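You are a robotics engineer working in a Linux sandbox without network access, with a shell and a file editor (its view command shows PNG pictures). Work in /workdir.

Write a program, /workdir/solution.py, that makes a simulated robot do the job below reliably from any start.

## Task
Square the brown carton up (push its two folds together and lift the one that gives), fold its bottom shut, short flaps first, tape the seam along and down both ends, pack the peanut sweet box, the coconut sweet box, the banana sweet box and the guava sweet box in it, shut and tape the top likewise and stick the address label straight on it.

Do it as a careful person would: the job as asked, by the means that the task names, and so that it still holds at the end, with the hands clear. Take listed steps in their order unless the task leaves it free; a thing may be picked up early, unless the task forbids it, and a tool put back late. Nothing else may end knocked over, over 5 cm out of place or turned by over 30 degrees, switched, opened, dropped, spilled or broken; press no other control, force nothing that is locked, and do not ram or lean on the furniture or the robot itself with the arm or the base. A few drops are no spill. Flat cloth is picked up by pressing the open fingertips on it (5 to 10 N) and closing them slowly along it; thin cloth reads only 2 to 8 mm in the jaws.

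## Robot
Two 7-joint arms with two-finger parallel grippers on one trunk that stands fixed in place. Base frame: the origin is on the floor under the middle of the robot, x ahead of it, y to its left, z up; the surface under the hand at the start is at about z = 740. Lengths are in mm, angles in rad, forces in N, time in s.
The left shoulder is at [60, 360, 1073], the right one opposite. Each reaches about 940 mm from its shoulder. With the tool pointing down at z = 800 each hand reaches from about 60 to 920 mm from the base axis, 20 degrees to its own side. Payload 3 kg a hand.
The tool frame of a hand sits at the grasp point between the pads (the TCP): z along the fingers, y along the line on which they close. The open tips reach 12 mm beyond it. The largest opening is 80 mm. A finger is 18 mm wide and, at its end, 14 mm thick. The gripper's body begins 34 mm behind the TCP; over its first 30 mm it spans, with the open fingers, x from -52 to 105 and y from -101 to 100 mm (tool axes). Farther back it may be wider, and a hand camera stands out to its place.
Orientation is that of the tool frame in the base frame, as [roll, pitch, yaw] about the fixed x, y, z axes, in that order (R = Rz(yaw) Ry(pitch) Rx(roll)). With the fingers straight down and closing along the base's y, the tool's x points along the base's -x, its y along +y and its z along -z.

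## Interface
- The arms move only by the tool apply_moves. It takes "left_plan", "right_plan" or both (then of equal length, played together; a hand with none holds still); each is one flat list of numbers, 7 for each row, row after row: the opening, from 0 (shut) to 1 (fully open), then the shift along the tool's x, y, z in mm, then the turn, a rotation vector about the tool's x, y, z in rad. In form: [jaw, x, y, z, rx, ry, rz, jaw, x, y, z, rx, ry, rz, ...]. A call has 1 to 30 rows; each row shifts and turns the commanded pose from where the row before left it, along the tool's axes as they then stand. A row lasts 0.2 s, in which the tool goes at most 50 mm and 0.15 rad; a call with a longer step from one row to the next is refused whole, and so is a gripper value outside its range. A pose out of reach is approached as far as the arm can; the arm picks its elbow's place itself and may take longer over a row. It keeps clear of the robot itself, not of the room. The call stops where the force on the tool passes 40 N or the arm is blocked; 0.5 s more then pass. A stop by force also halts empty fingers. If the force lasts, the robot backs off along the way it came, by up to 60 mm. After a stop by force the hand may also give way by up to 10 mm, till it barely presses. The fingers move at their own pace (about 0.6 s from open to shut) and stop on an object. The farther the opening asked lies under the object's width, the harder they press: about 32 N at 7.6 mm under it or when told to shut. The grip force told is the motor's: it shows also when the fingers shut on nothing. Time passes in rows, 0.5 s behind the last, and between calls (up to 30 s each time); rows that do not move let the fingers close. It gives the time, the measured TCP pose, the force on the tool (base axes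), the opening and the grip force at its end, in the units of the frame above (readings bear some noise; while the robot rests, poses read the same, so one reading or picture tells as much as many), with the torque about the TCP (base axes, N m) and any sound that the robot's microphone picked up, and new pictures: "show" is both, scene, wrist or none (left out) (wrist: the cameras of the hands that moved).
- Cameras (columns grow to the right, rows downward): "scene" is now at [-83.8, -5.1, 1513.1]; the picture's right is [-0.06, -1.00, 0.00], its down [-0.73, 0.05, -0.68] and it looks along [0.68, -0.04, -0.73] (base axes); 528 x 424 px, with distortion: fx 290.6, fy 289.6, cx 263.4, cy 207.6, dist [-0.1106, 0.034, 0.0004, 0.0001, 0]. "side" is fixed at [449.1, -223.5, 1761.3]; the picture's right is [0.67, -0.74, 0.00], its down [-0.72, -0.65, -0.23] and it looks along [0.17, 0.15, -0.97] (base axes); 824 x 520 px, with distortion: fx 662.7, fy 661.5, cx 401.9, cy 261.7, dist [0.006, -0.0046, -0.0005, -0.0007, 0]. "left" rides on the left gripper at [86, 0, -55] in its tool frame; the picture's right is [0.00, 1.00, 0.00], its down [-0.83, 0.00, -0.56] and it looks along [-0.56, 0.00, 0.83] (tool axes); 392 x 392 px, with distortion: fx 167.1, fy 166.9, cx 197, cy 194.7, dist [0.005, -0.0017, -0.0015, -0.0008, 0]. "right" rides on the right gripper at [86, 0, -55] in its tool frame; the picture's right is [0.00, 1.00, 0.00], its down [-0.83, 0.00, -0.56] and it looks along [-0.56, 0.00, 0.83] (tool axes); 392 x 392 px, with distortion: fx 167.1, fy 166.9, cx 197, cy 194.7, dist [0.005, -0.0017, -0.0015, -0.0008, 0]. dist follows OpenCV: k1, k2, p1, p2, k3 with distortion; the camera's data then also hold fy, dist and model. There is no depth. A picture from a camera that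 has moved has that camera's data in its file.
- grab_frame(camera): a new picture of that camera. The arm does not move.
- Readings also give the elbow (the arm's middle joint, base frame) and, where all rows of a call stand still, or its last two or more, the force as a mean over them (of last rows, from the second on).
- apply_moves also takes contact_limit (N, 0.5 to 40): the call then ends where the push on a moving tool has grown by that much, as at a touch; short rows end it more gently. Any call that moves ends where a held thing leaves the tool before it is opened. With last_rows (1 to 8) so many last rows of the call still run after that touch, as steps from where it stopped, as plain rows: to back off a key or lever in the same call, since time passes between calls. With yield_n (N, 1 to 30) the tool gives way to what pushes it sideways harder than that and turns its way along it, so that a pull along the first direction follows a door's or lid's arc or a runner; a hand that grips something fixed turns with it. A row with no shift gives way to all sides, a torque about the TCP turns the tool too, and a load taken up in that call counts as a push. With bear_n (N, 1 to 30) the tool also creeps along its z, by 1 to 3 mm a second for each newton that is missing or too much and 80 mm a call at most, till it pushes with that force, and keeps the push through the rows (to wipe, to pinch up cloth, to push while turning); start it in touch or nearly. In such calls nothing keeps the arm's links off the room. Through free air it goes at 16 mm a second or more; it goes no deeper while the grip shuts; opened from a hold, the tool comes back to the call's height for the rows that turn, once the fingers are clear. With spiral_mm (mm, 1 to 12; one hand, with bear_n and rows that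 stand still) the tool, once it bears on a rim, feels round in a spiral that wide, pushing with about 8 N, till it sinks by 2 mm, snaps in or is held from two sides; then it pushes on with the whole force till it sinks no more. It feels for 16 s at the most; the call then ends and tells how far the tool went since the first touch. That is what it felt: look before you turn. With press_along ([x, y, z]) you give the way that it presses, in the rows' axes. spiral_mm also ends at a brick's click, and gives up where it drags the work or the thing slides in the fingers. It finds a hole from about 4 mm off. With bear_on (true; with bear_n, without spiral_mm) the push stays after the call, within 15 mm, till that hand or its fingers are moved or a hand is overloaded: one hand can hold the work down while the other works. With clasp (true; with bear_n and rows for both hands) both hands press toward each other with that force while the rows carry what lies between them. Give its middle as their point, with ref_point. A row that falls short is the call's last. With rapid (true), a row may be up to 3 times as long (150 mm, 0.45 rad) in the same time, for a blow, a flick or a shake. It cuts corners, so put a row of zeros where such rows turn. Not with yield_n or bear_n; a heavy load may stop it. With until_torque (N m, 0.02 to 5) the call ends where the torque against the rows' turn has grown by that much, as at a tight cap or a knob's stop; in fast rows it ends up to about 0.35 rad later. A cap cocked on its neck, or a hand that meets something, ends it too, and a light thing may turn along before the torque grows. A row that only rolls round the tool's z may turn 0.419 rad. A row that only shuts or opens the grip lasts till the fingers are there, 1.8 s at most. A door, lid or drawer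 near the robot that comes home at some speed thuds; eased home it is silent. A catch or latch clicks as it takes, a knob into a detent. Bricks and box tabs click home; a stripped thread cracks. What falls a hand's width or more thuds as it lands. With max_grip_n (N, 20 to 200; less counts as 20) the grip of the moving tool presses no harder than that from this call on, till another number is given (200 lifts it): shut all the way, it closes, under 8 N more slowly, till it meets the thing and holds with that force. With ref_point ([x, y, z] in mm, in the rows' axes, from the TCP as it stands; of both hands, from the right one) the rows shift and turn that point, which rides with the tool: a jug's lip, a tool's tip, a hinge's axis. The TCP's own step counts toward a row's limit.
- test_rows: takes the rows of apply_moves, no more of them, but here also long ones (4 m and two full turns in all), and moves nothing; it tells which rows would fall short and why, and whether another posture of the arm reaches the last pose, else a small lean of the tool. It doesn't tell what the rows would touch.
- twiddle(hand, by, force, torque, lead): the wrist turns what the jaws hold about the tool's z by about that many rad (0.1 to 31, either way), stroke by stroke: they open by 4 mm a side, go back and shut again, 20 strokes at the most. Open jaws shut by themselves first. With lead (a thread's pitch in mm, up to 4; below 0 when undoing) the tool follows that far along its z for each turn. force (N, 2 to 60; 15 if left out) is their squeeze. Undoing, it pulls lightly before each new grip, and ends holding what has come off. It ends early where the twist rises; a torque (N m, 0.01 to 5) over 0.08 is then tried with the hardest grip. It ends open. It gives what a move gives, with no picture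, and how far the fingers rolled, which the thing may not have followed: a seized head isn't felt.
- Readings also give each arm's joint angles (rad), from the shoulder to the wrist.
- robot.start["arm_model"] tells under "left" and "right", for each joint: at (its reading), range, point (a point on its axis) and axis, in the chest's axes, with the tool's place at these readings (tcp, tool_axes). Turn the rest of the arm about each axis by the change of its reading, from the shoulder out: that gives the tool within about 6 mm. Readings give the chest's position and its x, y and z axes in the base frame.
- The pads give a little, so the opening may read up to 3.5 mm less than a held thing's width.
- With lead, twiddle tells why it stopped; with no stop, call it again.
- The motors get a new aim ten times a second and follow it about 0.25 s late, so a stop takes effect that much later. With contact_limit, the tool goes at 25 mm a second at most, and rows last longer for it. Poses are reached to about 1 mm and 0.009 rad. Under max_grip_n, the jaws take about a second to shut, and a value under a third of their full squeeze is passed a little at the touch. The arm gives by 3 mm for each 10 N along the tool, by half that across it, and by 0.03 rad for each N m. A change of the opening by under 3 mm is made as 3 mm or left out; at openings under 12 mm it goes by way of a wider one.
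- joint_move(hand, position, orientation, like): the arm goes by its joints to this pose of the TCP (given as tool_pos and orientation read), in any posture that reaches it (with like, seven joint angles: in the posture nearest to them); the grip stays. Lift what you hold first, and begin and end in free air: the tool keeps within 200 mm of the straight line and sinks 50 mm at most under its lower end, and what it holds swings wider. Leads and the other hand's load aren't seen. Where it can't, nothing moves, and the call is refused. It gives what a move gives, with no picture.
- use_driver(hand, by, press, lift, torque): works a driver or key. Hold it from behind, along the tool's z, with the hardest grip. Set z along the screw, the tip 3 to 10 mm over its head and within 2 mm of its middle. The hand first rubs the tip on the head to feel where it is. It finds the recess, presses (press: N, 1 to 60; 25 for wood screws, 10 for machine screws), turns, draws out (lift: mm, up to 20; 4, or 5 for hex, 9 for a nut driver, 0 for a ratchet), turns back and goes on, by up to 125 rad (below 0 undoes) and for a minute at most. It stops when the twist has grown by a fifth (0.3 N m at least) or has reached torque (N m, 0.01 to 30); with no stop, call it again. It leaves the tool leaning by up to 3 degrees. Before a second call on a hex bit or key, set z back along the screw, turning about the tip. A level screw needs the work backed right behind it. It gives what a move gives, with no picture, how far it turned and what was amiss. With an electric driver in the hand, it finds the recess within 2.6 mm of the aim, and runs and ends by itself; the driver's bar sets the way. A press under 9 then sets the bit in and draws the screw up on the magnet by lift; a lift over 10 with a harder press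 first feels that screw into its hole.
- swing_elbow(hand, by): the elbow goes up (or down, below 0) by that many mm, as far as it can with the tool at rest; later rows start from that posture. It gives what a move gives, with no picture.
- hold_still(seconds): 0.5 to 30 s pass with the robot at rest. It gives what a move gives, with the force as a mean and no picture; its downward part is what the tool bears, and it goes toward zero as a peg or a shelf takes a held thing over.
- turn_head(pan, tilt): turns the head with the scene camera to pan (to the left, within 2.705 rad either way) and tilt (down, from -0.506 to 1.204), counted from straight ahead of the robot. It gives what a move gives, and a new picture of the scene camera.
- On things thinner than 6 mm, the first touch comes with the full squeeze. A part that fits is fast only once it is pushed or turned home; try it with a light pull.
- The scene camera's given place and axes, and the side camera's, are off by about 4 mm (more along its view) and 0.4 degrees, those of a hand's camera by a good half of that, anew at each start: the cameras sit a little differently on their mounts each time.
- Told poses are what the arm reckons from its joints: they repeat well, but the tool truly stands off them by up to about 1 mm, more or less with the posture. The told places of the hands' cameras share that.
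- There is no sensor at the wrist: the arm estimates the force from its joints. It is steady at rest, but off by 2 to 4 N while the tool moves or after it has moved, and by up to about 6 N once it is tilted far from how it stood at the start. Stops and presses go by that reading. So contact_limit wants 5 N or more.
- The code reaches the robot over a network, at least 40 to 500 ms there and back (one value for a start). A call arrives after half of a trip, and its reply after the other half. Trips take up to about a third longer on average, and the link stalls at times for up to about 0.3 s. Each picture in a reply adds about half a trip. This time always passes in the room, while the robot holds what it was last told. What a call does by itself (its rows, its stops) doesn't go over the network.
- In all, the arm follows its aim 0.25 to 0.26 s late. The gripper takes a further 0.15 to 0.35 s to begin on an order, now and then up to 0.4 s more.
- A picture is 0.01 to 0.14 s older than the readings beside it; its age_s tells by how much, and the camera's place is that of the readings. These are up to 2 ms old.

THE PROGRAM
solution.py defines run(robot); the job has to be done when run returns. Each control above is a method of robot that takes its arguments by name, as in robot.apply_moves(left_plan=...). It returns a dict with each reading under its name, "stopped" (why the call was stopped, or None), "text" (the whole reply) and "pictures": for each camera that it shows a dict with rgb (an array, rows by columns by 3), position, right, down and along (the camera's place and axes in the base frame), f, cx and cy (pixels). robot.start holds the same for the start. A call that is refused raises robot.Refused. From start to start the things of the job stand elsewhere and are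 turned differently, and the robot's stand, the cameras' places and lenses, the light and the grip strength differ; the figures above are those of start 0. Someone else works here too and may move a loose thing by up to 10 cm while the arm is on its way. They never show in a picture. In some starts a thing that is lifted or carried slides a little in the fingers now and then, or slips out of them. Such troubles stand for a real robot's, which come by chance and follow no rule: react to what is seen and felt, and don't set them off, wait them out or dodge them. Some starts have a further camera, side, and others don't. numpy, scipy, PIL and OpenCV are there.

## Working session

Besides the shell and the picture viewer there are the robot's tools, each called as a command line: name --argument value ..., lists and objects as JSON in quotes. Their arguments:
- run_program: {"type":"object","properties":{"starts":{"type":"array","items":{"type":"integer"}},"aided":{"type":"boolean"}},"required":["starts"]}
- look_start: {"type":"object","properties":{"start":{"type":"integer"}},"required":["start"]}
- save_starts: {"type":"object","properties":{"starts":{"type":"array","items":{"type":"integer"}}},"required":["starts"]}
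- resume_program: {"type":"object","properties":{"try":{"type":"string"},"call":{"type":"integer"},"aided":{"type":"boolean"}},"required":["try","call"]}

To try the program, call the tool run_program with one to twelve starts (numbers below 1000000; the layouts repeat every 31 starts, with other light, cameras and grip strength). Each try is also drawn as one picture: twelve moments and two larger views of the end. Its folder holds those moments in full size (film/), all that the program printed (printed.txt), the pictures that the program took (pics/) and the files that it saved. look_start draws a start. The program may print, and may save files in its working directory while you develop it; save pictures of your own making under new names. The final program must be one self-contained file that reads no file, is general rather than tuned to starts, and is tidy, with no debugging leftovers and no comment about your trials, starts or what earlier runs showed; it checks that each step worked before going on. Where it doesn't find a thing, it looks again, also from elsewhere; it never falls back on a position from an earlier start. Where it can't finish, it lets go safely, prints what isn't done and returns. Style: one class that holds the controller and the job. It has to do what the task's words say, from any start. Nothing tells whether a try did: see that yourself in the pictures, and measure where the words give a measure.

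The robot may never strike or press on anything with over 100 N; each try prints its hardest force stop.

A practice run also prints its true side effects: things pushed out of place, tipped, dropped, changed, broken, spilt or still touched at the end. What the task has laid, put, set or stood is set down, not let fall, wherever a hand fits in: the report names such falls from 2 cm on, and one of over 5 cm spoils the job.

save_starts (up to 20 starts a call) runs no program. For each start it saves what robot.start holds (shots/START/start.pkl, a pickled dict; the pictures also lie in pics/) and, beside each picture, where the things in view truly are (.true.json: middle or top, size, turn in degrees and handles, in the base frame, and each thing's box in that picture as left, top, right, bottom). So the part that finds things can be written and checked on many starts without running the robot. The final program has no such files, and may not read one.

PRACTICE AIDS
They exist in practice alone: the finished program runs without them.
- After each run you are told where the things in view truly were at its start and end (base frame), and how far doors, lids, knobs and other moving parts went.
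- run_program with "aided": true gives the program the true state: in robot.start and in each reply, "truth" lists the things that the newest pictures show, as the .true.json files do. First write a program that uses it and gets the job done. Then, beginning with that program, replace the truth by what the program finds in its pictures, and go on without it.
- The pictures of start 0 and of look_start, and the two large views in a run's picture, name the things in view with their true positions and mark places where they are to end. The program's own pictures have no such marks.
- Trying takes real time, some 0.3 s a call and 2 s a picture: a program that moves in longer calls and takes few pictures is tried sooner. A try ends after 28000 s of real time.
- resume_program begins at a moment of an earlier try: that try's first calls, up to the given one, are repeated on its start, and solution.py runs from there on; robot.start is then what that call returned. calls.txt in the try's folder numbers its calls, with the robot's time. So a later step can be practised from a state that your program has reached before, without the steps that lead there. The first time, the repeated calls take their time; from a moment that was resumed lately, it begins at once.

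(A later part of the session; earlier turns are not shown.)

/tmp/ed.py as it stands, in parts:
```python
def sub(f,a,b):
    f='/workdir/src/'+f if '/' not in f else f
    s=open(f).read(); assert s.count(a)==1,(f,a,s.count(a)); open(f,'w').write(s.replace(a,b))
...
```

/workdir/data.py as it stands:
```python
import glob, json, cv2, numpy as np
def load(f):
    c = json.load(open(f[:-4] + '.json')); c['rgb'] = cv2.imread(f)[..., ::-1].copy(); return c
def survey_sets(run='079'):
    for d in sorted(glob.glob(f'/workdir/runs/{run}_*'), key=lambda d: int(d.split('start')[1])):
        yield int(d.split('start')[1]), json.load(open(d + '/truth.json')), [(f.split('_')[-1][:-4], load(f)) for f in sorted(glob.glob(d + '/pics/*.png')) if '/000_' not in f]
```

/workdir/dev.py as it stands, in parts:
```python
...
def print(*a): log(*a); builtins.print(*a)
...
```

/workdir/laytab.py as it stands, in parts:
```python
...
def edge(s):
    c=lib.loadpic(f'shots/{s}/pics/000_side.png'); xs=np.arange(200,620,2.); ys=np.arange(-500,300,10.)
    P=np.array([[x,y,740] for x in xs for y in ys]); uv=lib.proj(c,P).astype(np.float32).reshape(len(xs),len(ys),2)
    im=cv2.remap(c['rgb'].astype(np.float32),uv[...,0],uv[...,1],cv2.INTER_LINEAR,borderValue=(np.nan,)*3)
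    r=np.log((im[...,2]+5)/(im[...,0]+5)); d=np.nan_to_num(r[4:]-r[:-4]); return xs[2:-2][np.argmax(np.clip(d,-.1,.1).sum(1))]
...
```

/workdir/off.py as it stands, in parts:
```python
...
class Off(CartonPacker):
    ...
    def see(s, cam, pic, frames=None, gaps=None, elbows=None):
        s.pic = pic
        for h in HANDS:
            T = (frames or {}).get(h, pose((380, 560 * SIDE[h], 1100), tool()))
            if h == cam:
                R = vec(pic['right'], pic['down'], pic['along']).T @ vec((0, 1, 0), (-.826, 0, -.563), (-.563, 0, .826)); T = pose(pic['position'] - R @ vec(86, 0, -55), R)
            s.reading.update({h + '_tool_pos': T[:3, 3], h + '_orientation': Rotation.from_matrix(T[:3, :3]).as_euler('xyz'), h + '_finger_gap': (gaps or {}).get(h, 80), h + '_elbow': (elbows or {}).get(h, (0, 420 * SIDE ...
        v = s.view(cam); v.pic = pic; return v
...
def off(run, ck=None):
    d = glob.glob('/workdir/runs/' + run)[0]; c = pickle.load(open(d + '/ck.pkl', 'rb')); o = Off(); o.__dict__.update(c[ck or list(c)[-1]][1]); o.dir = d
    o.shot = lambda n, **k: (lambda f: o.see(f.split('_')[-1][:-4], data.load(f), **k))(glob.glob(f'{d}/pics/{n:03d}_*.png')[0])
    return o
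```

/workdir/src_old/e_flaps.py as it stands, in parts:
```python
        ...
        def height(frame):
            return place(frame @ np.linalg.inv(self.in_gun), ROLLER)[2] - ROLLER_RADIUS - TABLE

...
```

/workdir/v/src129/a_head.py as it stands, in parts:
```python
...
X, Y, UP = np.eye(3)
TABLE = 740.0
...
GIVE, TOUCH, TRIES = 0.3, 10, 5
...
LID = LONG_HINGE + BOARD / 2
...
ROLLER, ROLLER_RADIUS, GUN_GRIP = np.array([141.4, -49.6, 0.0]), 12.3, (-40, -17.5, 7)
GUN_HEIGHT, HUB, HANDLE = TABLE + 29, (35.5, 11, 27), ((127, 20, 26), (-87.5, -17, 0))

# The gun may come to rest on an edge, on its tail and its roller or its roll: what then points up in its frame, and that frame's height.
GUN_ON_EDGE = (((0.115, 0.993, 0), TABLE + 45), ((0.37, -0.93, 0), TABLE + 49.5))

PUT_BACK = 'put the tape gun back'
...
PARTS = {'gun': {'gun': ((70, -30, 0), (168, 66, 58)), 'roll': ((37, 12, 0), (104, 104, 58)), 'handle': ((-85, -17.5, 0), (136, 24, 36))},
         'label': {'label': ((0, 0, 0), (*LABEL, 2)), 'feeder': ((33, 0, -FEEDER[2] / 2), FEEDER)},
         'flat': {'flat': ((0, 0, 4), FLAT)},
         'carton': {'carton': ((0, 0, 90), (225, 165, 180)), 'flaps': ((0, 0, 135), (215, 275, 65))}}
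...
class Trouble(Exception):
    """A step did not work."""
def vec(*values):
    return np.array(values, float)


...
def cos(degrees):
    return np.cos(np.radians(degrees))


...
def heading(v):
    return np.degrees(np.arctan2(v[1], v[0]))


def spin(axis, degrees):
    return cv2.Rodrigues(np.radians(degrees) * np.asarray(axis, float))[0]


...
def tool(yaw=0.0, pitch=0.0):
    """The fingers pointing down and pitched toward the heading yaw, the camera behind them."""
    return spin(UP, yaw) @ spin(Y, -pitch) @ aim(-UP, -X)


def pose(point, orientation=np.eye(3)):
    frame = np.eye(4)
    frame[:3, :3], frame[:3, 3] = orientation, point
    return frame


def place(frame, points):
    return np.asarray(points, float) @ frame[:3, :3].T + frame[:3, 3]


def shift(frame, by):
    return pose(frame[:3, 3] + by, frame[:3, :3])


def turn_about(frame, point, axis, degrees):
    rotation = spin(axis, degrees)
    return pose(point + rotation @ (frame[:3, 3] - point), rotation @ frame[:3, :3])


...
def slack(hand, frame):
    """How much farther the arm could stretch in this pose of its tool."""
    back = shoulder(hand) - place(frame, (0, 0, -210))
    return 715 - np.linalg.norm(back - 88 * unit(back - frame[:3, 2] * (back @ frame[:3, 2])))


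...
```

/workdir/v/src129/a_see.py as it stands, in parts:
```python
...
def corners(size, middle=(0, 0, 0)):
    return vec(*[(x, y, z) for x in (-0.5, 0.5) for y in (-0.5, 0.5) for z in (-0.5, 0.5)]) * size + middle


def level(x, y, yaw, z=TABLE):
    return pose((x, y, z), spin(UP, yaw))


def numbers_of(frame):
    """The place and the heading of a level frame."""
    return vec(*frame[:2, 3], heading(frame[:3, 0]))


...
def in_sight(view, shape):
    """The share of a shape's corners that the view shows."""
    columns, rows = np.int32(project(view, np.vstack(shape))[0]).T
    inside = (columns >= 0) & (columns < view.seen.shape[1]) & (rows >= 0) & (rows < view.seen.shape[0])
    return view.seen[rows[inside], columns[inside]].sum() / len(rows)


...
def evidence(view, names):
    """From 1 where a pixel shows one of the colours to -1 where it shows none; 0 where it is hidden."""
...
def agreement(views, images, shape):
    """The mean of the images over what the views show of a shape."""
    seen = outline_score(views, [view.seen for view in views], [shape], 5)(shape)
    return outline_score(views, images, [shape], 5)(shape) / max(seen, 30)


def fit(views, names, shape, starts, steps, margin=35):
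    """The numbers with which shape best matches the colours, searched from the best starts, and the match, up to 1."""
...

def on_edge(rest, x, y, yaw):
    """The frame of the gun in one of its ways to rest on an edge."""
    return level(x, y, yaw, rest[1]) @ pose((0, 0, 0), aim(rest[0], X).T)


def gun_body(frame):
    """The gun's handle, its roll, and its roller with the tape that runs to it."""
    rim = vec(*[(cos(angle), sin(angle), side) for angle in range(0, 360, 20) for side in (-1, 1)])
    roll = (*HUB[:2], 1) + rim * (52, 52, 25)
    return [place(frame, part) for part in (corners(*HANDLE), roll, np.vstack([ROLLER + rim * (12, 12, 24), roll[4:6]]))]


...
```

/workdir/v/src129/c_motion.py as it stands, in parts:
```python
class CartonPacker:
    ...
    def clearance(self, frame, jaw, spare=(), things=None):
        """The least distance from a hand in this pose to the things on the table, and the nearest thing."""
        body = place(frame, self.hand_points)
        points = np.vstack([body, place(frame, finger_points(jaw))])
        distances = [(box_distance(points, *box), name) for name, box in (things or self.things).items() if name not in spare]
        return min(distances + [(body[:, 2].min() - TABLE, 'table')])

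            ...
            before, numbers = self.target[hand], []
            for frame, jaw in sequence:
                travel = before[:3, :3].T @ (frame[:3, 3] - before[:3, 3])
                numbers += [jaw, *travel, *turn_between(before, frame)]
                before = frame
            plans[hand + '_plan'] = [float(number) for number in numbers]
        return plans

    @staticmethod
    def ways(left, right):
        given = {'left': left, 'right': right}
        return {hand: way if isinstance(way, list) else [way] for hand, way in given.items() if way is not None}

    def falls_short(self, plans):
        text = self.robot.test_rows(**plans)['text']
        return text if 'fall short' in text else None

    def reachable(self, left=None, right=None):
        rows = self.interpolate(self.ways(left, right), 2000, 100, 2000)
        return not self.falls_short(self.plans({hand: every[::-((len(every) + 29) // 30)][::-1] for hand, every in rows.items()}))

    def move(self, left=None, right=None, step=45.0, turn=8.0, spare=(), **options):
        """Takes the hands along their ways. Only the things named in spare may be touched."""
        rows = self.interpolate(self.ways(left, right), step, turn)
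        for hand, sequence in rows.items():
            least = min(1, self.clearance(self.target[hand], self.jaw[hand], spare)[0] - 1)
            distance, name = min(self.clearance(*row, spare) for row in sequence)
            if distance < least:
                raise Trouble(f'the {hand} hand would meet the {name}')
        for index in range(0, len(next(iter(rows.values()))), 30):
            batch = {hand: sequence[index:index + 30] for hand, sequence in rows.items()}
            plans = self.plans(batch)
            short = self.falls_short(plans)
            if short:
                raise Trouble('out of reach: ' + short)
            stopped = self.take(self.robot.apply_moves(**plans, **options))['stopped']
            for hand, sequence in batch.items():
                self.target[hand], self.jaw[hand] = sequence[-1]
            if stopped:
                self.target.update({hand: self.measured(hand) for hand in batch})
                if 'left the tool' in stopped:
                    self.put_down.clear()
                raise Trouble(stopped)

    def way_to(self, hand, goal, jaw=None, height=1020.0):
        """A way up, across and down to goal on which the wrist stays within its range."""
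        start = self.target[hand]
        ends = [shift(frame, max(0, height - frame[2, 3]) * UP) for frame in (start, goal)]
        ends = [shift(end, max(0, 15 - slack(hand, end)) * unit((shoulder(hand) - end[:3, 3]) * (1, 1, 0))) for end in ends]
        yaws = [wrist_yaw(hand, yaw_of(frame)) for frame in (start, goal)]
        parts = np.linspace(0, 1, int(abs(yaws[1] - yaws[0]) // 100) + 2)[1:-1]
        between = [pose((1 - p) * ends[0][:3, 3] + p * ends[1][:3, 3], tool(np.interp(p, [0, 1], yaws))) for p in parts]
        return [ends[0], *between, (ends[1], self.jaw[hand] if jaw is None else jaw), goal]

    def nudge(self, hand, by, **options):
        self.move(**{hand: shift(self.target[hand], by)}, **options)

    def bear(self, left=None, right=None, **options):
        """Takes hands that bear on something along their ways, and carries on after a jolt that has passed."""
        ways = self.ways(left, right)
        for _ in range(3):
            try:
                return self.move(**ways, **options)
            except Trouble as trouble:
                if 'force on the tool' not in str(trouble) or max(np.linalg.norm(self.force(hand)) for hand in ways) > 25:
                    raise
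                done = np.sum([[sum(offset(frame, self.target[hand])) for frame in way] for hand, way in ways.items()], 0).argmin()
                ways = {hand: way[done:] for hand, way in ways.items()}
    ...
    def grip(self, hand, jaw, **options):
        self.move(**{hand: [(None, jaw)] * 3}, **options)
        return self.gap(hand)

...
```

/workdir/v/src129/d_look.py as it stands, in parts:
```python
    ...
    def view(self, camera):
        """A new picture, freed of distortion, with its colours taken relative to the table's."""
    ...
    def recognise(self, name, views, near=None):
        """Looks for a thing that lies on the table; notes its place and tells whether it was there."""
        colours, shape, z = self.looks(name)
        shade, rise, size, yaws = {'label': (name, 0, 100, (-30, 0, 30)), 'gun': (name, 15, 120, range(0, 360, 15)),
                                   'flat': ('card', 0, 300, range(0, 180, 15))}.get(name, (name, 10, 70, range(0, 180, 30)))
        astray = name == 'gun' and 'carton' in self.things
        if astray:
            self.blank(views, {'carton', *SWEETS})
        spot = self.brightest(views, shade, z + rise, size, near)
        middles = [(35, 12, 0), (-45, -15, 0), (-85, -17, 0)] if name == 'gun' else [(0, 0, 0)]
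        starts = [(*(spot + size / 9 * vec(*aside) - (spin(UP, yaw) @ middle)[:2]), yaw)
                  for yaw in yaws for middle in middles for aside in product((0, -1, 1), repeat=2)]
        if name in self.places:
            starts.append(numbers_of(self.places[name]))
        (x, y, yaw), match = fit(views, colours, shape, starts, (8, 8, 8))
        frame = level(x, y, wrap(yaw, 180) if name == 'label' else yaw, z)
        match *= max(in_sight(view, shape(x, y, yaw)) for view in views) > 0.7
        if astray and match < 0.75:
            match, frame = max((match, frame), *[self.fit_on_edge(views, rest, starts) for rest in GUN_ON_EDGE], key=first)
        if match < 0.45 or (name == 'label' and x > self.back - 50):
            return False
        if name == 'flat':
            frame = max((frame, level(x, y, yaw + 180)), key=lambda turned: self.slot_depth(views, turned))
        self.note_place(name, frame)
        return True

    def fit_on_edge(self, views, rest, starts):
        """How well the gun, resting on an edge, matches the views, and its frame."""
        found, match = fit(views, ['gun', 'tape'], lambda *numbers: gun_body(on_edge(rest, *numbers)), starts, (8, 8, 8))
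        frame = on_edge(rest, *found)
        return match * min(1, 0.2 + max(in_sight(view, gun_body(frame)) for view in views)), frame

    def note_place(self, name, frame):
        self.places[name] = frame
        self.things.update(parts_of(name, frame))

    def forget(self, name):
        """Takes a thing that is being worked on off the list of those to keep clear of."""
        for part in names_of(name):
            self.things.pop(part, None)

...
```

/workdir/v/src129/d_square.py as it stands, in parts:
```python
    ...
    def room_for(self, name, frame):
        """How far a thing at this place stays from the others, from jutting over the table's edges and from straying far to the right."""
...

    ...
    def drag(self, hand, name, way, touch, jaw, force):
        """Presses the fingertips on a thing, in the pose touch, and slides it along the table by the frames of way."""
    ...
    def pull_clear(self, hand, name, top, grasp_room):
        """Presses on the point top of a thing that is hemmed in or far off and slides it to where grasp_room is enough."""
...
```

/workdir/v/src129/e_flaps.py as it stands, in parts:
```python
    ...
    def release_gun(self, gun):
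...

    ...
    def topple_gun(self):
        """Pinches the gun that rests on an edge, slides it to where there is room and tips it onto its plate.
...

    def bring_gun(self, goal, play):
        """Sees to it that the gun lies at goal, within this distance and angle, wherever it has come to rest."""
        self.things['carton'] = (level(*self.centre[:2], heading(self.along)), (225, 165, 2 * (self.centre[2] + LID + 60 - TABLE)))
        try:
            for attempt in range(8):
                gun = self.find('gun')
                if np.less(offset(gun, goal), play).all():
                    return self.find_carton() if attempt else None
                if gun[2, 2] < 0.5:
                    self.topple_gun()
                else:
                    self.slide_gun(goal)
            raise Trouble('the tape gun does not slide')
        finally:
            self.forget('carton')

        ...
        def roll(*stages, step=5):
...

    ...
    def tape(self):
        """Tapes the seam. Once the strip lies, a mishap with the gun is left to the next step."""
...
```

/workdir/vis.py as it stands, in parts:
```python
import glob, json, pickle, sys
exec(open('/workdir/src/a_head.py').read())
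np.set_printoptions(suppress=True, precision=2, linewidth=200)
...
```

View /tmp/m.png

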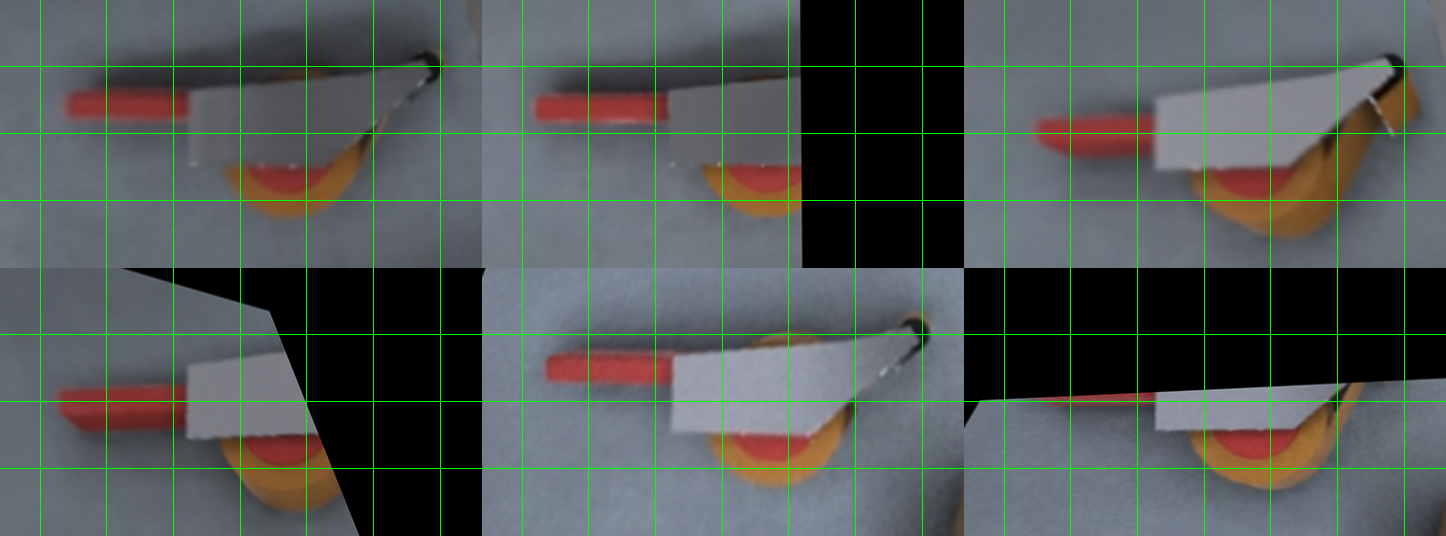

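```bash
cd /workdir && cat > /tmp/e1.py <<'E'
exec(open('/tmp/ed.py').read())
sub('src/a_head.py','''# The gun may come to rest on an edge, on its tail and its roller or its roll: what then points up in its frame, and that frame's height.
GUN_ON_EDGE = (((0.115, 0.993, 0), TABLE + 45), ((0.37, -0.93, 0), TABLE + 49.5))
''','''# The gun may come to rest on one of its edges or upside down: what then points up in its frame, and that frame's height.
GUN_ON_EDGE = (((0.115, 0.993, 0), TABLE + 45), ((0.37, -0.93, 0), TABLE + 49.5))
GUN_UPTURNED = ((0.08, 0, -1), TABLE + 27)
''')
sub('src/a_see.py','''def on_edge(rest, x, y, yaw):
    """The frame of the gun in one of its ways to rest on an edge."""''','''def fallen(rest, x, y, yaw):
    """The frame of the gun in one of the ways in which it rests after a fall."""''')
sub('src/a_see.py','''    """The gun's handle, its roll, and its roller with the tape that runs to it."""''','''    """The gun's handle, its roll, and its roller with the tape that runs to it; upside down, what its plate leaves in sight."""''')
sub('src/a_see.py','''    return [place(frame, part) for part in (corners(*HANDLE), roll, np.vstack(''','''    if frame[2, 2] < -0.5:
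        return [place(frame, np.minimum(corners(*HANDLE), (-40, 0, 20))), place(frame, roll[roll[:, 1] > 24])]
    return [place(frame, part) for part in (corners(*HANDLE), roll, np.vstack(''')
sub('src/d_look.py','''*[self.fit_on_edge(views, rest, starts) for rest in GUN_ON_EDGE], key=first)''','''*[self.fit_fallen(views, rest, starts) for rest in (*GUN_ON_EDGE, GUN_UPTURNED)], key=first)''')
sub('src/d_look.py','''    def fit_on_edge(self, views, rest, starts):
        """How well the gun, resting on an edge, matches the views, and its frame."""
        found, match = fit(views, ['gun', 'tape'], lambda *numbers: gun_body(on_edge(rest, *numbers)), starts, (8, 8, 8))
        frame = on_edge(rest, *found)
''','''    def fit_fallen(self, views, rest, starts):
        """How well the gun, resting in this way, matches the views, and its frame."""
        found, match = fit(views, ['gun', 'tape'], lambda *numbers: gun_body(fallen(rest, *numbers)), starts, (8, 8, 8))
        frame = fallen(rest, *found)
''')
sub('src/e_flaps.py','self.fit_on_edge(','self.fit_fallen(')
E
cat /tmp/ed.py | head -12; python3 /tmp/e1.py; grep -n "on_edge" src/*.py dev.py aid.py exp/edge.py | cut -c1-120; grep -l "fit_on_edge" runs/1*/out.txt | tr '\n' ' '; nproc
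```

```text
def sub(f,a,b):
    f='/workdir/src/'+f if '/' not in f else f
    s=open(f).read(); assert s.count(a)==1,(f,a,s.count(a)); open(f,'w').write(s.replace(a,b))
def between(f,a,b,new):
    f='/workdir/src/'+f if '/' not in f else f
    s=open(f).read(); assert s.count(a)==1,(f,a,s.count(a)); i=s.index(a); j=s.index(b,i+1) if b else len(s); open(f,'w').write(s[:i]+new+s[j:])
runs/108_start114/out.txt runs/109_start127/out.txt runs/109_start131/out.txt runs/110_start131/out.txt runs/111_start201/out.txt runs/111_start206/out.txt runs/114_start317/out.txt runs/122_start360/out.txt runs/125_start359/out.txt runs/126_start359/out.txt runs/127_start359/out.txt runs/128_start359/out.txt 2
```

```bash
cd /workdir && cat > /tmp/u2.py <<'E'
exec(open('off.py').read())
import os,sys
_f=fit
def test(o,f):
    cam=f.split('_')[-1][:-4]
    v=o.see(cam,data.load(f)); rec=[]
    orig=Off.fit_fallen
    def ff(s,views,rest,starts):
        r=orig(s,views,rest,starts); rec.append(r); return r
    global fit
    flat=[]
    def spy(views,names,*a,**k):
        r=_f(views,names,*a,**k)
        if names==['gun']: flat.append(r)
        return r
    fit=spy
    o.fit_fallen=partial(ff,o); o.places.pop('gun',None); o.forget('gun')
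    ok=o.recognise('gun',[v]); g=o.places.get('gun')
    if rec and max(r[0] for r in rec)>0.2 or ok:
        print(os.path.basename(f)[:-4].ljust(10),'flat %.2f'%flat[0][1],' '.join('%.2f'%r[0] for r in rec),'->',(numbers_of(g),round(g[2,2],1)) if ok else None,flush=True)
def run(name,lo,hi,ck=None,edge=None,carton=None):
    print('==',name)
    if edge: o=Off(); o.dir='runs/'+name; o.edge=edge; o.back=edge+480; o.things={'carton':(level(*carton,0),(225,165,440))}
    else:
        o=off(name,ck); o.things['carton']=(level(*o.centre[:2],heading(o.along)),(225,165,2*(o.centre[2]+LID+60-TABLE)))
        if 'back' not in o.__dict__: o.back=o.edge+480
    for f in sorted(glob.glob(o.dir+'/pics/*.png'),key=lambda f:int(os.path.basename(f).split('_')[0])):
        n=int(os.path.basename(f).split('_')[0])
        if lo<=n<=hi and '_left' not in f and '_side' not in f: test(o,f)
if sys.argv[1]=='a':
    run('129_start409',880,940,edge=517,carton=(627,-118))
    run('129_start427',1215,1266,edge=290,carton=(550,-131))
    run('127_start359',595,700,'dropa')
else:
    run('127_start359',432,520,'drope')
    for r in ('111_start201','111_start206','114_start317','122_start360','109_start131'):
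        ns=[int(m) for m in re.findall(r'#(\d+) fit_on_edge',open(f'runs/{r}/out.txt').read())]
        ck=pickle.load(open(f'runs/{r}/ck.pkl','rb')); name=max((k for k in ck if ck[k][0]<=ns[0]),key=lambda k:ck[k][0])
        run(r,ns[0]-3,ns[0]+32,name)
E
(timeout 400 python3 /tmp/u2.py a > /tmp/ua.txt 2>&1 &) ; timeout 400 python3 /tmp/u2.py b > /tmp/ub.txt 2>&1; sleep 5; cat /tmp/ua.txt /tmp/ub.txt
```

```text
== 129_start409
884_right  flat -0.14 -0.07 -0.02 0.83 -> (array([ 743.405, -470.848,  167.612]), np.float64(-1.0))
919_right  flat -0.31 -0.33 -0.26 0.52 -> (array([ 742.708, -467.782,  166.297]), np.float64(-1.0))
925_right  flat -0.07 -0.04 0.23 0.69 -> (array([ 743.023, -469.265,  165.861]), np.float64(-1.0))
931_right  flat -0.02 -0.03 0.26 0.75 -> (array([ 741.476, -470.176,  167.744]), np.float64(-1.0))
938_right  flat 0.05 0.24 0.08 0.87 -> (array([ 746.915, -472.938,  167.98 ]), np.float64(-1.0))
== 129_start427
1253_right flat 0.82 0.19 0.16 0.95 -> (array([ 405.092, -395.299,   99.199]), np.float64(-1.0))
1259_right flat 0.07 -0.09 -0.10 0.45 -> None
== 127_start359
434_right  flat 0.94 0.48 0.41 0.79 -> (array([ 766.765, -645.929, -155.344]), np.float64(-1.0))
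437_right  flat 0.98 0.35 0.29 0.50 -> (array([ 634.365, -625.413,   49.8  ]), np.float64(-1.0))
486_right  flat 0.41 0.46 0.60 0.71 -> (array([ 674.36 , -382.757, -162.513]), np.float64(-1.0))
489_right  flat 0.89 0.30 0.34 0.27 -> None
492_scene  flat 0.63 0.13 0.35 0.47 -> (array([ 684.663, -418.242, -130.526]), np.float64(-1.0))
493_scene  flat 0.62 0.13 0.35 0.47 -> (array([ 684.546, -418.314, -130.658]), np.float64(-1.0))
494_scene  flat 0.71 0.13 0.33 0.43 -> None
495_scene  flat 0.72 0.13 0.32 0.44 -> None
496_scene  flat 0.49 0.12 0.37 0.46 -> (array([ 682.464, -412.588, -131.425]), np.float64(-1.0))
497_scene  flat 0.51 0.12 0.36 0.45 -> (array([ 682.807, -411.828, -131.247]), np.float64(-1.0))
== 111_start201
379_right  flat 1.00  -> (array([ 592.367,  275.239, -172.651]), np.float64(1.0))
== 111_start206
343_right  flat 1.00  -> (array([626.175, 265.343, 179.928]), np.float64(1.0))
== 114_start317
697_right  flat 0.99  -> (array([538.314, 271.697, 130.424]), np.float64(1.0))
703_right  flat 0.99  -> (array([536.514, 277.306, 130.88 ]), np.float64(1.0))
== 122_start360
715_right  flat 0.93  -> (array([ 765.442, -531.926,    5.318]), np.float64(1.0))
730_right  flat 0.95 0.40 0.37 0.63 -> (array([ 789.434, -525.138,   23.165]), np.float64(-1.0))
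733_right  flat 0.98 0.35 0.29 0.49 -> (array([ 683.554, -531.016,   45.286]), np.float64(-1.0))
== 109_start131
695_right  flat 0.99  -> (array([527.931, 280.109, 130.14 ]), np.float64(1.0))
696_right  flat 0.98  -> (array([ 546.024,  166.834, -142.732]), np.float64(1.0))
701_right  flat 0.99  -> (array([523.442, 282.499, 130.025]), np.float64(1.0))
```

```bash
cd /workdir && cat > /tmp/e2.py <<'E'
exec(open('/tmp/ed.py').read())
sub('src/a_head.py','''GUN_UPTURNED = ((0.08, 0, -1), TABLE + 27)
''','''GUN_UPTURNED = ((0.08, 0, -1), TABLE + 27)
PLATE = [(x, y, -29) for x, y in ((-32, -26), (-32, 18), (60, 18), (115, -30), (115, -45))]
''')
sub('src/d_look.py','''        frame = fallen(rest, *found)
''','''        frame = fallen(rest, *found)
        if rest is GUN_UPTURNED:
            match -= 2 * agreement(views, [evidence(view, ['gun', 'tape']) + view.seen for view in views], [place(frame, PLATE)])
''')
E
python3 /tmp/e2.py; python3 - <<'E'
import re
s=open('/tmp/u2.py').read()
s=s[:s.index("if sys.argv[1]=='a':")]+'''
if sys.argv[1]=='a':
    run('129_start409',880,940,edge=517,carton=(627,-118))
    run('129_start427',1150,1266,edge=290,carton=(550,-131))
    run('127_start359',432,720,'drope')
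else:
    for r in ('108_start114','126_start359','128_start359','111_start201','111_start206','114_start317','122_start360','109_start131','109_start127'):
        ns=[int(m) for m in re.findall(r'#(\\d+) fit_on_edge',open(f'runs/{r}/out.txt').read())]
        ck=pickle.load(open(f'runs/{r}/ck.pkl','rb')); name=min(ck,key=lambda k:abs(ck[k][0]-ns[0]))
        run(r,ns[0],ns[0]+60,name)
'''
s=s.replace("    v=o.see(cam,data.load(f)); rec=[]","    p=data.load(f)\n    if cam=='right' and p['along'][2]>-0.6: return\n    v=o.see(cam,p); rec=[]").replace("(numbers_of(g),round(g[2,2],1))","(np.int32(numbers_of(g)).tolist(),float(round(g[2,2],1)))").replace("if rec and max(r[0] for r in rec)>0.2 or ok:","if rec and (max(r[0] for r in rec)>0.2 or ok):")
open('/tmp/u2.py','w').write(s)
E
timeout 500 python3 /tmp/u2.py a > /tmp/ua.txt 2>&1 & timeout 500 python3 /tmp/u2.py b > /tmp/ub.txt 2>&1; wait; cat /tmp/ua.txt /tmp/ub.txt
```

```text
== 129_start409
884_right  flat -0.14 -0.07 -0.02 0.83 -> ([743, -470, 167], -1.0)
919_right  flat -0.31 -0.33 -0.26 0.52 -> ([742, -467, 166], -1.0)
925_right  flat -0.07 -0.04 0.23 0.69 -> ([743, -469, 165], -1.0)
931_right  flat -0.02 -0.03 0.26 0.75 -> ([741, -470, 167], -1.0)
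938_right  flat 0.05 0.24 0.08 0.87 -> ([746, -472, 167], -1.0)
== 129_start427
1167_right flat 0.84 0.19 0.17 0.96 -> ([405, -395, 99], -1.0)
1173_right flat 0.06 -0.09 -0.10 0.45 -> None
1179_right flat -0.30 0.04 0.04 0.41 -> None
1210_right flat 0.17 -0.12 -0.12 0.98 -> ([404, -397, 99], -1.0)
1253_right flat 0.82 0.19 0.16 0.95 -> ([405, -395, 99], -1.0)
1259_right flat 0.07 -0.09 -0.10 0.45 -> None
1265_right flat -0.32 0.04 0.04 0.41 -> None
== 127_start359
434_right  flat 0.94 0.48 0.41 0.12 -> ([708, -632, 12], 0.0)
437_right  flat 0.98 0.35 0.29 0.05 -> None
489_right  flat 0.89 0.30 0.34 0.26 -> None
492_scene  flat 0.63 0.13 0.35 0.43 -> None
493_scene  flat 0.62 0.13 0.35 0.43 -> None
494_scene  flat 0.71 0.13 0.33 0.41 -> None
495_scene  flat 0.72 0.13 0.32 0.41 -> None
496_scene  flat 0.49 0.12 0.37 0.37 -> None
497_scene  flat 0.51 0.12 0.36 0.37 -> None
525_right  flat 0.05 0.50 0.61 0.13 -> ([639, -374, 178], 0.0)
528_right  flat -0.07 0.95 0.97 0.06 -> ([639, -373, 179], 0.0)
531_right  flat 0.10 0.22 0.37 0.29 -> None
534_right  flat 0.09 0.54 0.80 -1.70 -> ([641, -372, 176], 0.0)
564_right  flat 0.99 0.34 0.32 -0.23 -> None
599_right  flat 0.94 0.47 0.40 0.22 -> ([704, -634, 12], 0.0)
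602_right  flat 0.98 0.35 0.29 0.05 -> None
656_scene  flat -0.66 -0.18 0.17 0.48 -> ([844, -503, 153], -1.0)
657_scene  flat -0.64 -0.18 0.16 0.47 -> ([842, -502, 153], -1.0)
658_scene  flat -0.60 -0.23 0.18 0.52 -> ([849, -507, 153], -1.0)
659_scene  flat -0.61 -0.23 0.19 0.51 -> ([848, -508, 153], -1.0)
660_scene  flat -0.68 -0.18 0.16 0.49 -> ([837, -503, 153], -1.0)
661_scene  flat -0.65 -0.19 0.16 0.49 -> ([837, -502, 153], -1.0)
688_right  flat -0.44 -0.15 -0.18 0.25 -> None
694_right  flat -0.26 -0.60 -0.57 0.52 -> ([857, -523, 149], -1.0)
701_right  flat -0.33 -0.17 0.12 0.58 -> ([857, -528, 150], -1.0)
707_right  flat -0.25 0.02 0.27 0.72 -> ([856, -536, 150], -1.0)
== 108_start114
550_right  flat 0.96 0.30 0.30 -0.55 -> None
553_right  flat 0.97 0.28 0.22 -0.07 -> None
600_right  flat 0.02 0.92 0.44 -0.41 -> ([615, -464, 23], 0.0)
603_right  flat 0.45 0.89 0.55 -0.64 -> ([616, -462, 23], 0.0)
== 126_start359
489_right  flat 0.87 0.29 0.35 0.27 -> None
492_scene  flat 0.73 0.14 0.26 0.32 -> None
493_scene  flat 0.73 0.14 0.26 0.34 -> None
494_scene  flat 0.79 0.14 0.31 0.34 -> None
495_scene  flat 0.72 0.13 0.32 0.33 -> None
496_scene  flat 0.67 0.15 0.27 0.33 -> None
497_scene  flat 0.66 0.14 0.26 0.33 -> None
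== 128_start359
536_right  flat 0.08 0.56 0.76 -1.66 -> ([645, -361, -179], 0.0)
561_right  flat -0.09 0.94 0.96 0.11 -> ([642, -363, -177], 0.0)
565_right  flat 0.09 0.25 0.42 0.32 -> None
== 111_start201
411_scene  flat 0.10 0.15 0.47 -0.28 -> ([975, -198, 170], 0.0)
412_scene  flat 0.10 0.15 0.24 -0.30 -> None
415_scene  flat 0.26 0.18 0.35 -0.38 -> None
== 111_start206
372_right  flat 0.61 0.23 0.37 0.71 -> ([694, -326, -15], -1.0)
== 114_start317
736_right  flat 1.00 0.59 0.86 -1.43 -> ([582, -407, -41], 0.0)
739_scene  flat 0.71 0.62 0.86 -1.21 -> ([637, -453, 124], 0.0)
740_scene  flat 0.71 0.62 0.85 -1.20 -> ([637, -453, 124], 0.0)
== 122_start360
730_right  flat 0.95 0.40 0.37 -2.54 -> None
733_right  flat 0.98 0.35 0.29 0.02 -> None
764_right  flat -0.99 0.94 0.81 0.04 -> ([633, -496, -28], 0.0)
767_right  flat 0.96 0.94 0.61 -0.80 -> ([632, -498, -27], 0.0)
== 109_start131
734_scene  flat 0.60 0.52 0.71 -0.62 -> ([886, -261, -169], 0.0)
735_scene  flat 0.60 0.52 0.73 -0.64 -> ([884, -262, -170], 0.0)
== 109_start127
454_right  flat 0.95 0.50 0.43 0.10 -> ([750, -654, 18], 0.0)
457_right  flat 0.98 0.35 0.30 0.03 -> None
504_right  flat 0.97 0.37 0.34 -0.42 -> None
```

```bash
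cd /workdir && grep -n "fit_on_edge" -B3 -A8 runs/111_start206/out.txt | cut -c1-170 | head -30; python3 - <<'E'
from PIL import Image
fs=['runs/111_start206/pics/372_right.png','runs/129_start427/pics/1259_right.png','runs/127_start359/pics/694_right.png']
W=Image.new('RGB',(392*3,392))
for i,f in enumerate(fs): W.paste(Image.open(f).convert('RGB'),(392*i,0))
W.save('/tmp/m.png')
E
ls runs/111_start206/pics | awk -F_ '$1>355 && $1<400' | grep png | tr '\n' ' '
```

```text
63-    left [ 499.3 -208.7  935. ] [0.904, 0.607, 0.04, 1.58, -0.215, 0.855, 1.052]
64-    right [ 664.4 -363.3 1153.5] [-0.613, 0.485, 0.276, 1.737, 1.436, 1.925, 0.918]
65-  #332 fit_carton:818<fit_carton:1795 card [ 552.7 -208.8   -0.3   54.3   56.6   94.8   91.4] 0.93
66:  #335 fit_on_edge:716<recognise:705 gun [ 738.7 -390.   146.9] 0.21
67:  #335 fit_on_edge:716<recognise:705 gun [ 729.9 -395.8  123.7] 0.11
68-  #335 see gun False 0.11 [ 670.4 -669.9] 11.7 
69:  #339 fit_on_edge:716<recognise:705 gun [670.8 104.   30.4] -0.28
70:  #339 fit_on_edge:716<recognise:705 gun [624.6  94.3 206.3] -0.18
71-  #339 see gun False -0.18 [ 670.4 -669.9] 11.7 
72:  #341 fit_on_edge:716<recognise:705 gun [ 875.8 -348.1  327.1] 0.60
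73:  #341 fit_on_edge:716<recognise:705 gun [ 762.3 -268.7  311.3] 0.54
74-  #341 see gun False 0.54 [ 670.4 -669.9] 11.7 
75:  #343 fit_on_edge:716<recognise:705 gun [668.4 103.4  28.5] -0.29
76:  #343 fit_on_edge:716<recognise:705 gun [625.1  93.7 208.1] -0.19
77-  #343 see gun False -0.19 [ 670.4 -669.9] 11.7 
78:  #349 fit_on_edge:716<recognise:705 gun [ 754.6 -318.2  179.8] 0.71
79:  #349 fit_on_edge:716<recognise:705 gun [ 728.9 -288.6  172.9] 0.63
80-  #349 see gun False 0.63 [ 670.4 -669.9] 11.7 
81:  #355 fit_on_edge:716<recognise:705 gun [ 670.4 -669.9   11.7] 0.00
82:  #355 fit_on_edge:716<recognise:705 gun [ 670.4 -669.9   11.7] 0.00
83-  #355 see gun False 0.00 [ 670.4 -669.9] 11.7 
84:  #361 fit_on_edge:716<recognise:705 gun [ 779.9 -312.1  181.1] 0.91
85:  #361 fit_on_edge:716<recognise:705 gun [ 775.2 -271.9  165.2] 0.96
86-  #361 see gun False 0.96 [ 670.4 -669.9] 11.7 
87-  #367 see gun True 0.88 [ 761.  -328.2] -172.4 
88-  #370 see gun True 0.96 [ 760.5 -330.5] -171.8 
89-  #376 confirm:787<grip_gun:1184 gun [ 0.2 -0.4  0.3] 0.99
90-  #379 confirm:787<grip_gun:1186 gun [-8.6 -2.3  0.4] 0.99
91-  #394 see gun True 0.96 [ 673.8 -670.6] 11.9 
92-  #401 fit_carton:818<fit_carton:1795 card [ 537.9 -206.7   -2.3   54.6   55.3  114.4   94. ] 0.92
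368_left.png 369_right.png 372_right.png 375_scene.png 376_scene.png 377_scene.png 378_scene.png 379_scene.png 380_scene.png 383_left.png 389_left.png 395_left.png 
```

View /tmp/m.png

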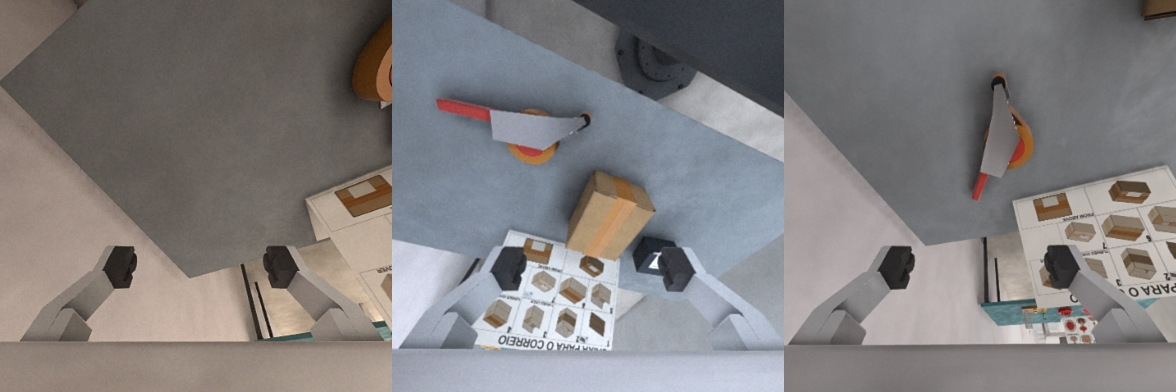

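```bash
cd /workdir && grep -n "def drag" -A22 src/d_square.py | cut -d- -f2- ; cat > /tmp/e3.py <<'E'
exec(open('/tmp/ed.py').read())
sub('src/d_look.py','''        if rest is GUN_UPTURNED:
            match -= 2 * agreement(views, [evidence(view, ['gun', 'tape']) + view.seen for view in views], [place(frame, PLATE)])
''','')
sub('src/d_look.py','''            match, frame = max((match, frame), *[self.fit_fallen(views, rest, starts) for rest in (*GUN_ON_EDGE, GUN_UPTURNED)], key=first)
''','''            on_edge = [self.fit_fallen(views, rest, starts) for rest in GUN_ON_EDGE]
            match, frame = max((match, frame), *on_edge, self.fit_upturned(views, starts), key=first)
''')
sub('src/d_look.py','''    def note_place(self, name, frame):
''','''    def fit_upturned(self, views, starts):
        """The same for the gun that lies upside down; its plate has to be in sight and to show neither red nor tape."""
        match, frame = self.fit_fallen(views, GUN_UPTURNED, starts)
        plate = [place(frame, PLATE)]
        tinted = agreement(views, [evidence(view, ['gun', 'tape']) + view.seen for view in views], plate)
        return (match - 2 * tinted) * max(in_sight(view, plate) for view in views), frame

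    def note_place(self, name, frame):
''')
sub('src/a_see.py','''place(frame, roll[roll[:, 1] > 24])]''','''place(frame, roll[(roll[:, 1] > 24) & (roll[:, 2] < 0)])]''')
sub('src/a_head.py','''GUN_HEIGHT, HUB, HANDLE = TABLE + 29, (35.5, 11, 27), ((127, 20, 26), (-87.5, -17, 0))
''','''GUN_HEIGHT, HUB, HANDLE = TABLE + 29, (35.5, 11, 27), ((127, 20, 26), (-87.5, -17, 0))
TAIL, PLATE = (-134, -17.5, -3), [(x, y, -29) for x, y in ((-32, -26), (-32, 18), (60, 18), (115, -30), (115, -45))]
''')
sub('src/a_head.py','''GUN_UPTURNED = ((0.08, 0, -1), TABLE + 27)
PLATE = [(x, y, -29) for x, y in ((-32, -26), (-32, 18), (60, 18), (115, -30), (115, -45))]
''','''GUN_UPTURNED = ((0.08, 0, -1), TABLE + 27)
''')
sub('src/c_motion.py','''    def way_to(self, hand, goal, jaw=None, height=1020.0):
        """A way up, across and down to goal on which the wrist stays within its range."""
        start = self.target[hand]
''','''    def way_to(self, hand, goal, jaw=None, height=1020.0, start=None):
        """A way up, across and down to goal on which the wrist stays within its range."""
        start = self.target[hand] if start is None else start
''')
sub('src/e_flaps.py','''    def bring_gun(self, goal, play):
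''','''    @staticmethod
    def tail_way(gun, turn, pitches, drag):
        """The poses of a hand that raises the lying gun's tail until the gun hangs, while its nose moves ahead by drag."""
        yaw, nose = heading(gun[:3, 0]), vec(*place(gun, (153, 0, 0))[:2], TABLE)
        ahead, way = spin(UP, yaw) @ X, []
        for angle in range(0, 91, 15):
            raised = shift(turn_about(gun, nose, np.cross(UP, ahead), angle), drag * angle / 90 * ahead + max(0, angle - 70) * UP)
            way.append(pose(place(raised, TAIL), tool(yaw + turn, cos(turn) * np.interp(angle, [0, 60], pitches))))
        return way

    def upend_gun(self):
        """Pinches the upturned gun by its tail, lets it swivel in the fingers until it hangs, and lays it down the other way round.

        Where no hand fits at its tail, it is only pulled clear by its plate.
        """
        gun, grips = self.places['gun'], ((180, 0), (0, 0), (180, 20), (0, 15), (0, -20))

        def ease(way):
            return min(min(self.clearance(frame, 0.6, PARTS['gun'])[0], slack('right', frame)) for frame in way)

        def rising(frame, turn, pitch):
            way = self.tail_way(frame, turn, (pitch, pitch), -60)
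            return [shift(way[0], 150 * UP), shift(way[0], 60 * UP), *way]

        usable = [grip for grip in grips if ease(rising(gun, *grip)) > 5]
        if not usable:
            return self.pull_clear('right', 'gun', place(gun, (20, 0, -29)), lambda frame: max(ease(rising(frame, *grip)) for grip in grips) - 15)
        for yaw, back, (turn, pitch) in product((0, -40, 40, -80, 80), (0, 70, 140), usable):
            lying = self.gun_home @ level(0, 0, yaw, 0) @ pose((-back, 0, 0))
            up, down = rising(gun, turn, pitch), self.tail_way(lying, turn + 180, (10, 45), 40)[::-1]
            over = [*self.way_to('right', down[0], 0, start=up[-1]), *down[1:-1], shift(down[-1], 5 * UP)]
            if (min(self.room_for('gun', frame) for frame in (lying, lying @ pose((40, 0, 0)))) > 10 and ease(down) > 5
                    and self.reachable(right=[*self.way_to('right', up[1], 0.6), *up[2:], *over])):
                break
        else:
            raise Trouble('there is no room to turn the tape gun over')
        self.move(right=self.way_to('right', up[1], 0.6))
        _, seen = self.fit_fallen([self.view('right')], GUN_UPTURNED, [numbers_of(gun)])
        if np.linalg.norm(place(seen, TAIL) - place(gun, TAIL)) > 20:
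            raise Trouble('the tape gun has been moved')
        up = [shift(frame, place(seen, TAIL) - place(gun, TAIL)) for frame in up]
        self.move(right=up[1:3], step=10, spare=PARTS['gun'], contact_limit=TOUCH)
        self.forget('gun')
        if not 19 < self.grip('right', 0, max_grip_n=22) < 26:
            raise Trouble('the handle of the tape gun is not between the fingers')
        self.put_down['right'] = lambda: self.move(right=[*self.way_to('right', up[-1]), *up[-2:1:-1]], step=15, turn=4)
        self.move(right=[*up[3:], *over], step=15, turn=4)
        self.put_down.pop('right')
        self.release_gun(lying)

    def bring_gun(self, goal, play):
''')
sub('src/e_flaps.py','''                if gun[2, 2] < 0.5:
                    self.topple_gun()
''','''                if gun[2, 2] < -0.5:
                    self.upend_gun()
                elif gun[2, 2] < 0.5:
                    self.topple_gun()
''')
E
python3 /tmp/e3.py; sed -i 's/    orig=Off.fit_fallen/    orig=Off.fit_upturned/; s/def ff(s,views,rest,starts):/def ff(s,views,starts):/; s/r=orig(s,views,rest,starts)/r=orig(s,views,starts)/; s/o.fit_fallen=partial/o.fit_upturned=partial/' /tmp/u2.py
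timeout 500 python3 /tmp/u2.py a > /tmp/ua.txt 2>&1 & timeout 500 python3 /tmp/u2.py b > /tmp/ub.txt 2>&1; wait; cat /tmp/ua.txt /tmp/ub.txt
```

```text
66:    def drag(self, hand, name, way, touch, jaw, force):
        """Presses the fingertips on a thing, in the pose touch, and slides it along the table by the frames of way."""
        self.move(**{hand: self.way_to(hand, shift(touch, 60 * UP), jaw)})
        self.move(**{hand: shift(touch, 7 * UP)}, step=8, spare=names_of(name), contact_limit=TOUCH)
        if name in self.things:
            self.confirm(name, hand, play=10 if name in SWEETS else 30)
        self.press(hand, force, 18, names_of(name))
        touch = np.linalg.inv(way[0]) @ self.target[hand]
        self.bear(**{hand: [frame @ touch for frame in way[1:]]}, step=8, turn=4, spare=names_of(name))
        self.nudge(hand, 80 * UP, spare=names_of(name))
        if name in self.things:
            self.note_place(name, way[-1])

79:    def drag_carton(self, name, way, height):
        """Drags the flat carton or the lying tube. It lags behind the fingers, so they turn a little farther."""
        turn = wrap(heading(way[-1][:3, 0]) - heading(way[0][:3, 0]))
        touch = pose(way[0][:3, 3] + (height + 12) * UP, tool(-turn / 2 - abs(turn) / 4))
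        self.drag('right', name, [*way, way[-1] @ pose((0, 0, 0), spin(UP, 0.08 * turn + np.clip(0.6 * turn, -4, 4)))], touch, 1.0, 12)

    def pull_clear(self, hand, name, top, grasp_room):
        """Presses on the point top of a thing that is hemmed in or far off and slides it to where grasp_room is enough."""
        def ease(frame, rises=(0, 60, 120)):
            return min(*[self.clearance(shift(frame, rise * UP), 0.2, names_of(name))[0] - 4 for rise in rises], slack(hand, frame))

        thing, outward = self.places[name], heading(top - shoulder(hand))
        touch = max((touching(tool(outward + turn, pitch), top + thing[:3, :3] @ (x, y, 0), UP, 16)
                     for pitch in (0, 10, 20) for x, y in ((0, 0), (0, 12), (0, -12), (22, 0), (-22, 0))
                     for turn in sorted(range(-90, 91, 15), key=abs)),
                    key=lambda frame: min(ease(frame), 10))
        room, free = self.room_for(name, thing) - 1, ease(touch) - 1
        for margin, distance, direction in product((10, 6), range(20, 260, 15), range(0, 360, 12)):
            stages = np.linspace(0, distance * spin(UP, direction) @ X, distance // 12 + 1)
            if (all(self.room_for(name, shift(thing, by)) > min(room, margin - 4) and ease(shift(touch, by), [0]) > min(free, margin - 6)
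                    for by in stages[::-1]) and grasp_room(shift(thing, stages[-1])) > margin):
                return self.drag(hand, name, [shift(thing, by) for by in stages], touch, 0.2, 7 if name in SWEETS else 12)
        raise Trouble(f'there is no room to take the {name}')
== 129_start409
884_right  flat -0.14 0.82 -> ([742, -469, 166], -1.0)
919_right  flat -0.31 0.75 -> ([741, -469, 167], -1.0)
925_right  flat -0.07 0.54 -> ([743, -472, 167], -1.0)
931_right  flat -0.02 0.67 -> ([741, -469, 166], -1.0)
938_right  flat 0.05 0.50 -> ([745, -469, 166], -1.0)
== 129_start427
1161_right flat -0.06 0.94 -> ([408, -396, 100], -1.0)
1173_right flat 0.06 0.68 -> ([403, -402, 100], -1.0)
1179_right flat -0.30 0.45 -> ([430, -454, -76], -1.0)
1210_right flat 0.17 0.59 -> ([402, -398, 100], -1.0)
1247_right flat -0.06 0.93 -> ([408, -396, 100], -1.0)
1259_right flat 0.07 0.68 -> ([404, -402, 100], -1.0)
1265_right flat -0.32 0.64 -> ([438, -450, -72], -1.0)
== 127_start359
434_right  flat 0.94 -0.67 -> ([708, -632, 12], 0.0)
489_right  flat 0.89 0.49 -> ([806, -413, -19], -1.0)
492_scene  flat 0.63 0.61 -> ([673, -420, -132], -1.0)
493_scene  flat 0.62 0.63 -> ([675, -420, -133], -1.0)
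494_scene  flat 0.71 0.67 -> ([681, -424, -131], -1.0)
495_scene  flat 0.72 0.65 -> ([678, -426, -131], -1.0)
496_scene  flat 0.49 0.58 -> ([673, -414, -131], -1.0)
497_scene  flat 0.51 0.57 -> ([672, -416, -132], -1.0)
525_right  flat 0.05 0.10 -> ([639, -374, 178], 0.0)
528_right  flat -0.07 0.17 -> ([639, -373, 179], 0.0)
534_right  flat 0.09 -0.95 -> ([641, -372, 176], 0.0)
599_right  flat 0.94 -0.65 -> ([704, -634, 12], 0.0)
656_scene  flat -0.66 0.37 -> None
657_scene  flat -0.64 0.38 -> None
658_scene  flat -0.60 0.44 -> None
659_scene  flat -0.61 0.43 -> None
660_scene  flat -0.68 0.36 -> None
661_scene  flat -0.65 0.37 -> None
688_right  flat -0.44 0.52 -> ([855, -521, 151], -1.0)
694_right  flat -0.26 0.69 -> ([853, -524, 150], -1.0)
701_right  flat -0.33 0.31 -> None
707_right  flat -0.25 0.78 -> ([913, -529, -14], -1.0)
== 108_start114
600_right  flat 0.02 -0.41 -> ([615, -464, 23], 0.0)
603_right  flat 0.45 -0.61 -> ([616, -462, 23], 0.0)
== 126_start359
489_right  flat 0.87 0.48 -> ([809, -396, -20], -1.0)
492_scene  flat 0.73 0.57 -> ([675, -411, -127], -1.0)
493_scene  flat 0.73 0.59 -> ([676, -411, -127], -1.0)
494_scene  flat 0.79 0.59 -> ([680, -413, -125], -1.0)
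495_scene  flat 0.72 0.58 -> ([679, -415, -124], -1.0)
496_scene  flat 0.67 0.62 -> ([676, -405, -126], -1.0)
497_scene  flat 0.66 0.62 -> ([675, -407, -128], -1.0)
== 128_start359
536_right  flat 0.08 -0.93 -> ([645, -361, -179], 0.0)
561_right  flat -0.09 0.16 -> ([642, -363, -177], 0.0)
== 111_start201
411_scene  flat 0.10 -0.78 -> ([975, -198, 170], 0.0)
== 111_start206
== 114_start317
736_right  flat 1.00 0.00 -> ([582, -407, -41], 0.0)
739_scene  flat 0.71 -0.48 -> ([637, -453, 124], 0.0)
740_scene  flat 0.71 -0.48 -> ([637, -453, 124], 0.0)
== 122_start360
764_right  flat -0.99 -0.10 -> ([633, -496, -28], 0.0)
767_right  flat 0.96 -0.77 -> ([632, -498, -27], 0.0)
== 109_start131
734_scene  flat 0.60 -1.64 -> ([886, -261, -169], 0.0)
735_scene  flat 0.60 -2.07 -> ([884, -262, -170], 0.0)
== 109_start127
454_right  flat 0.95 0.05 -> ([750, -654, 18], 0.0)
```

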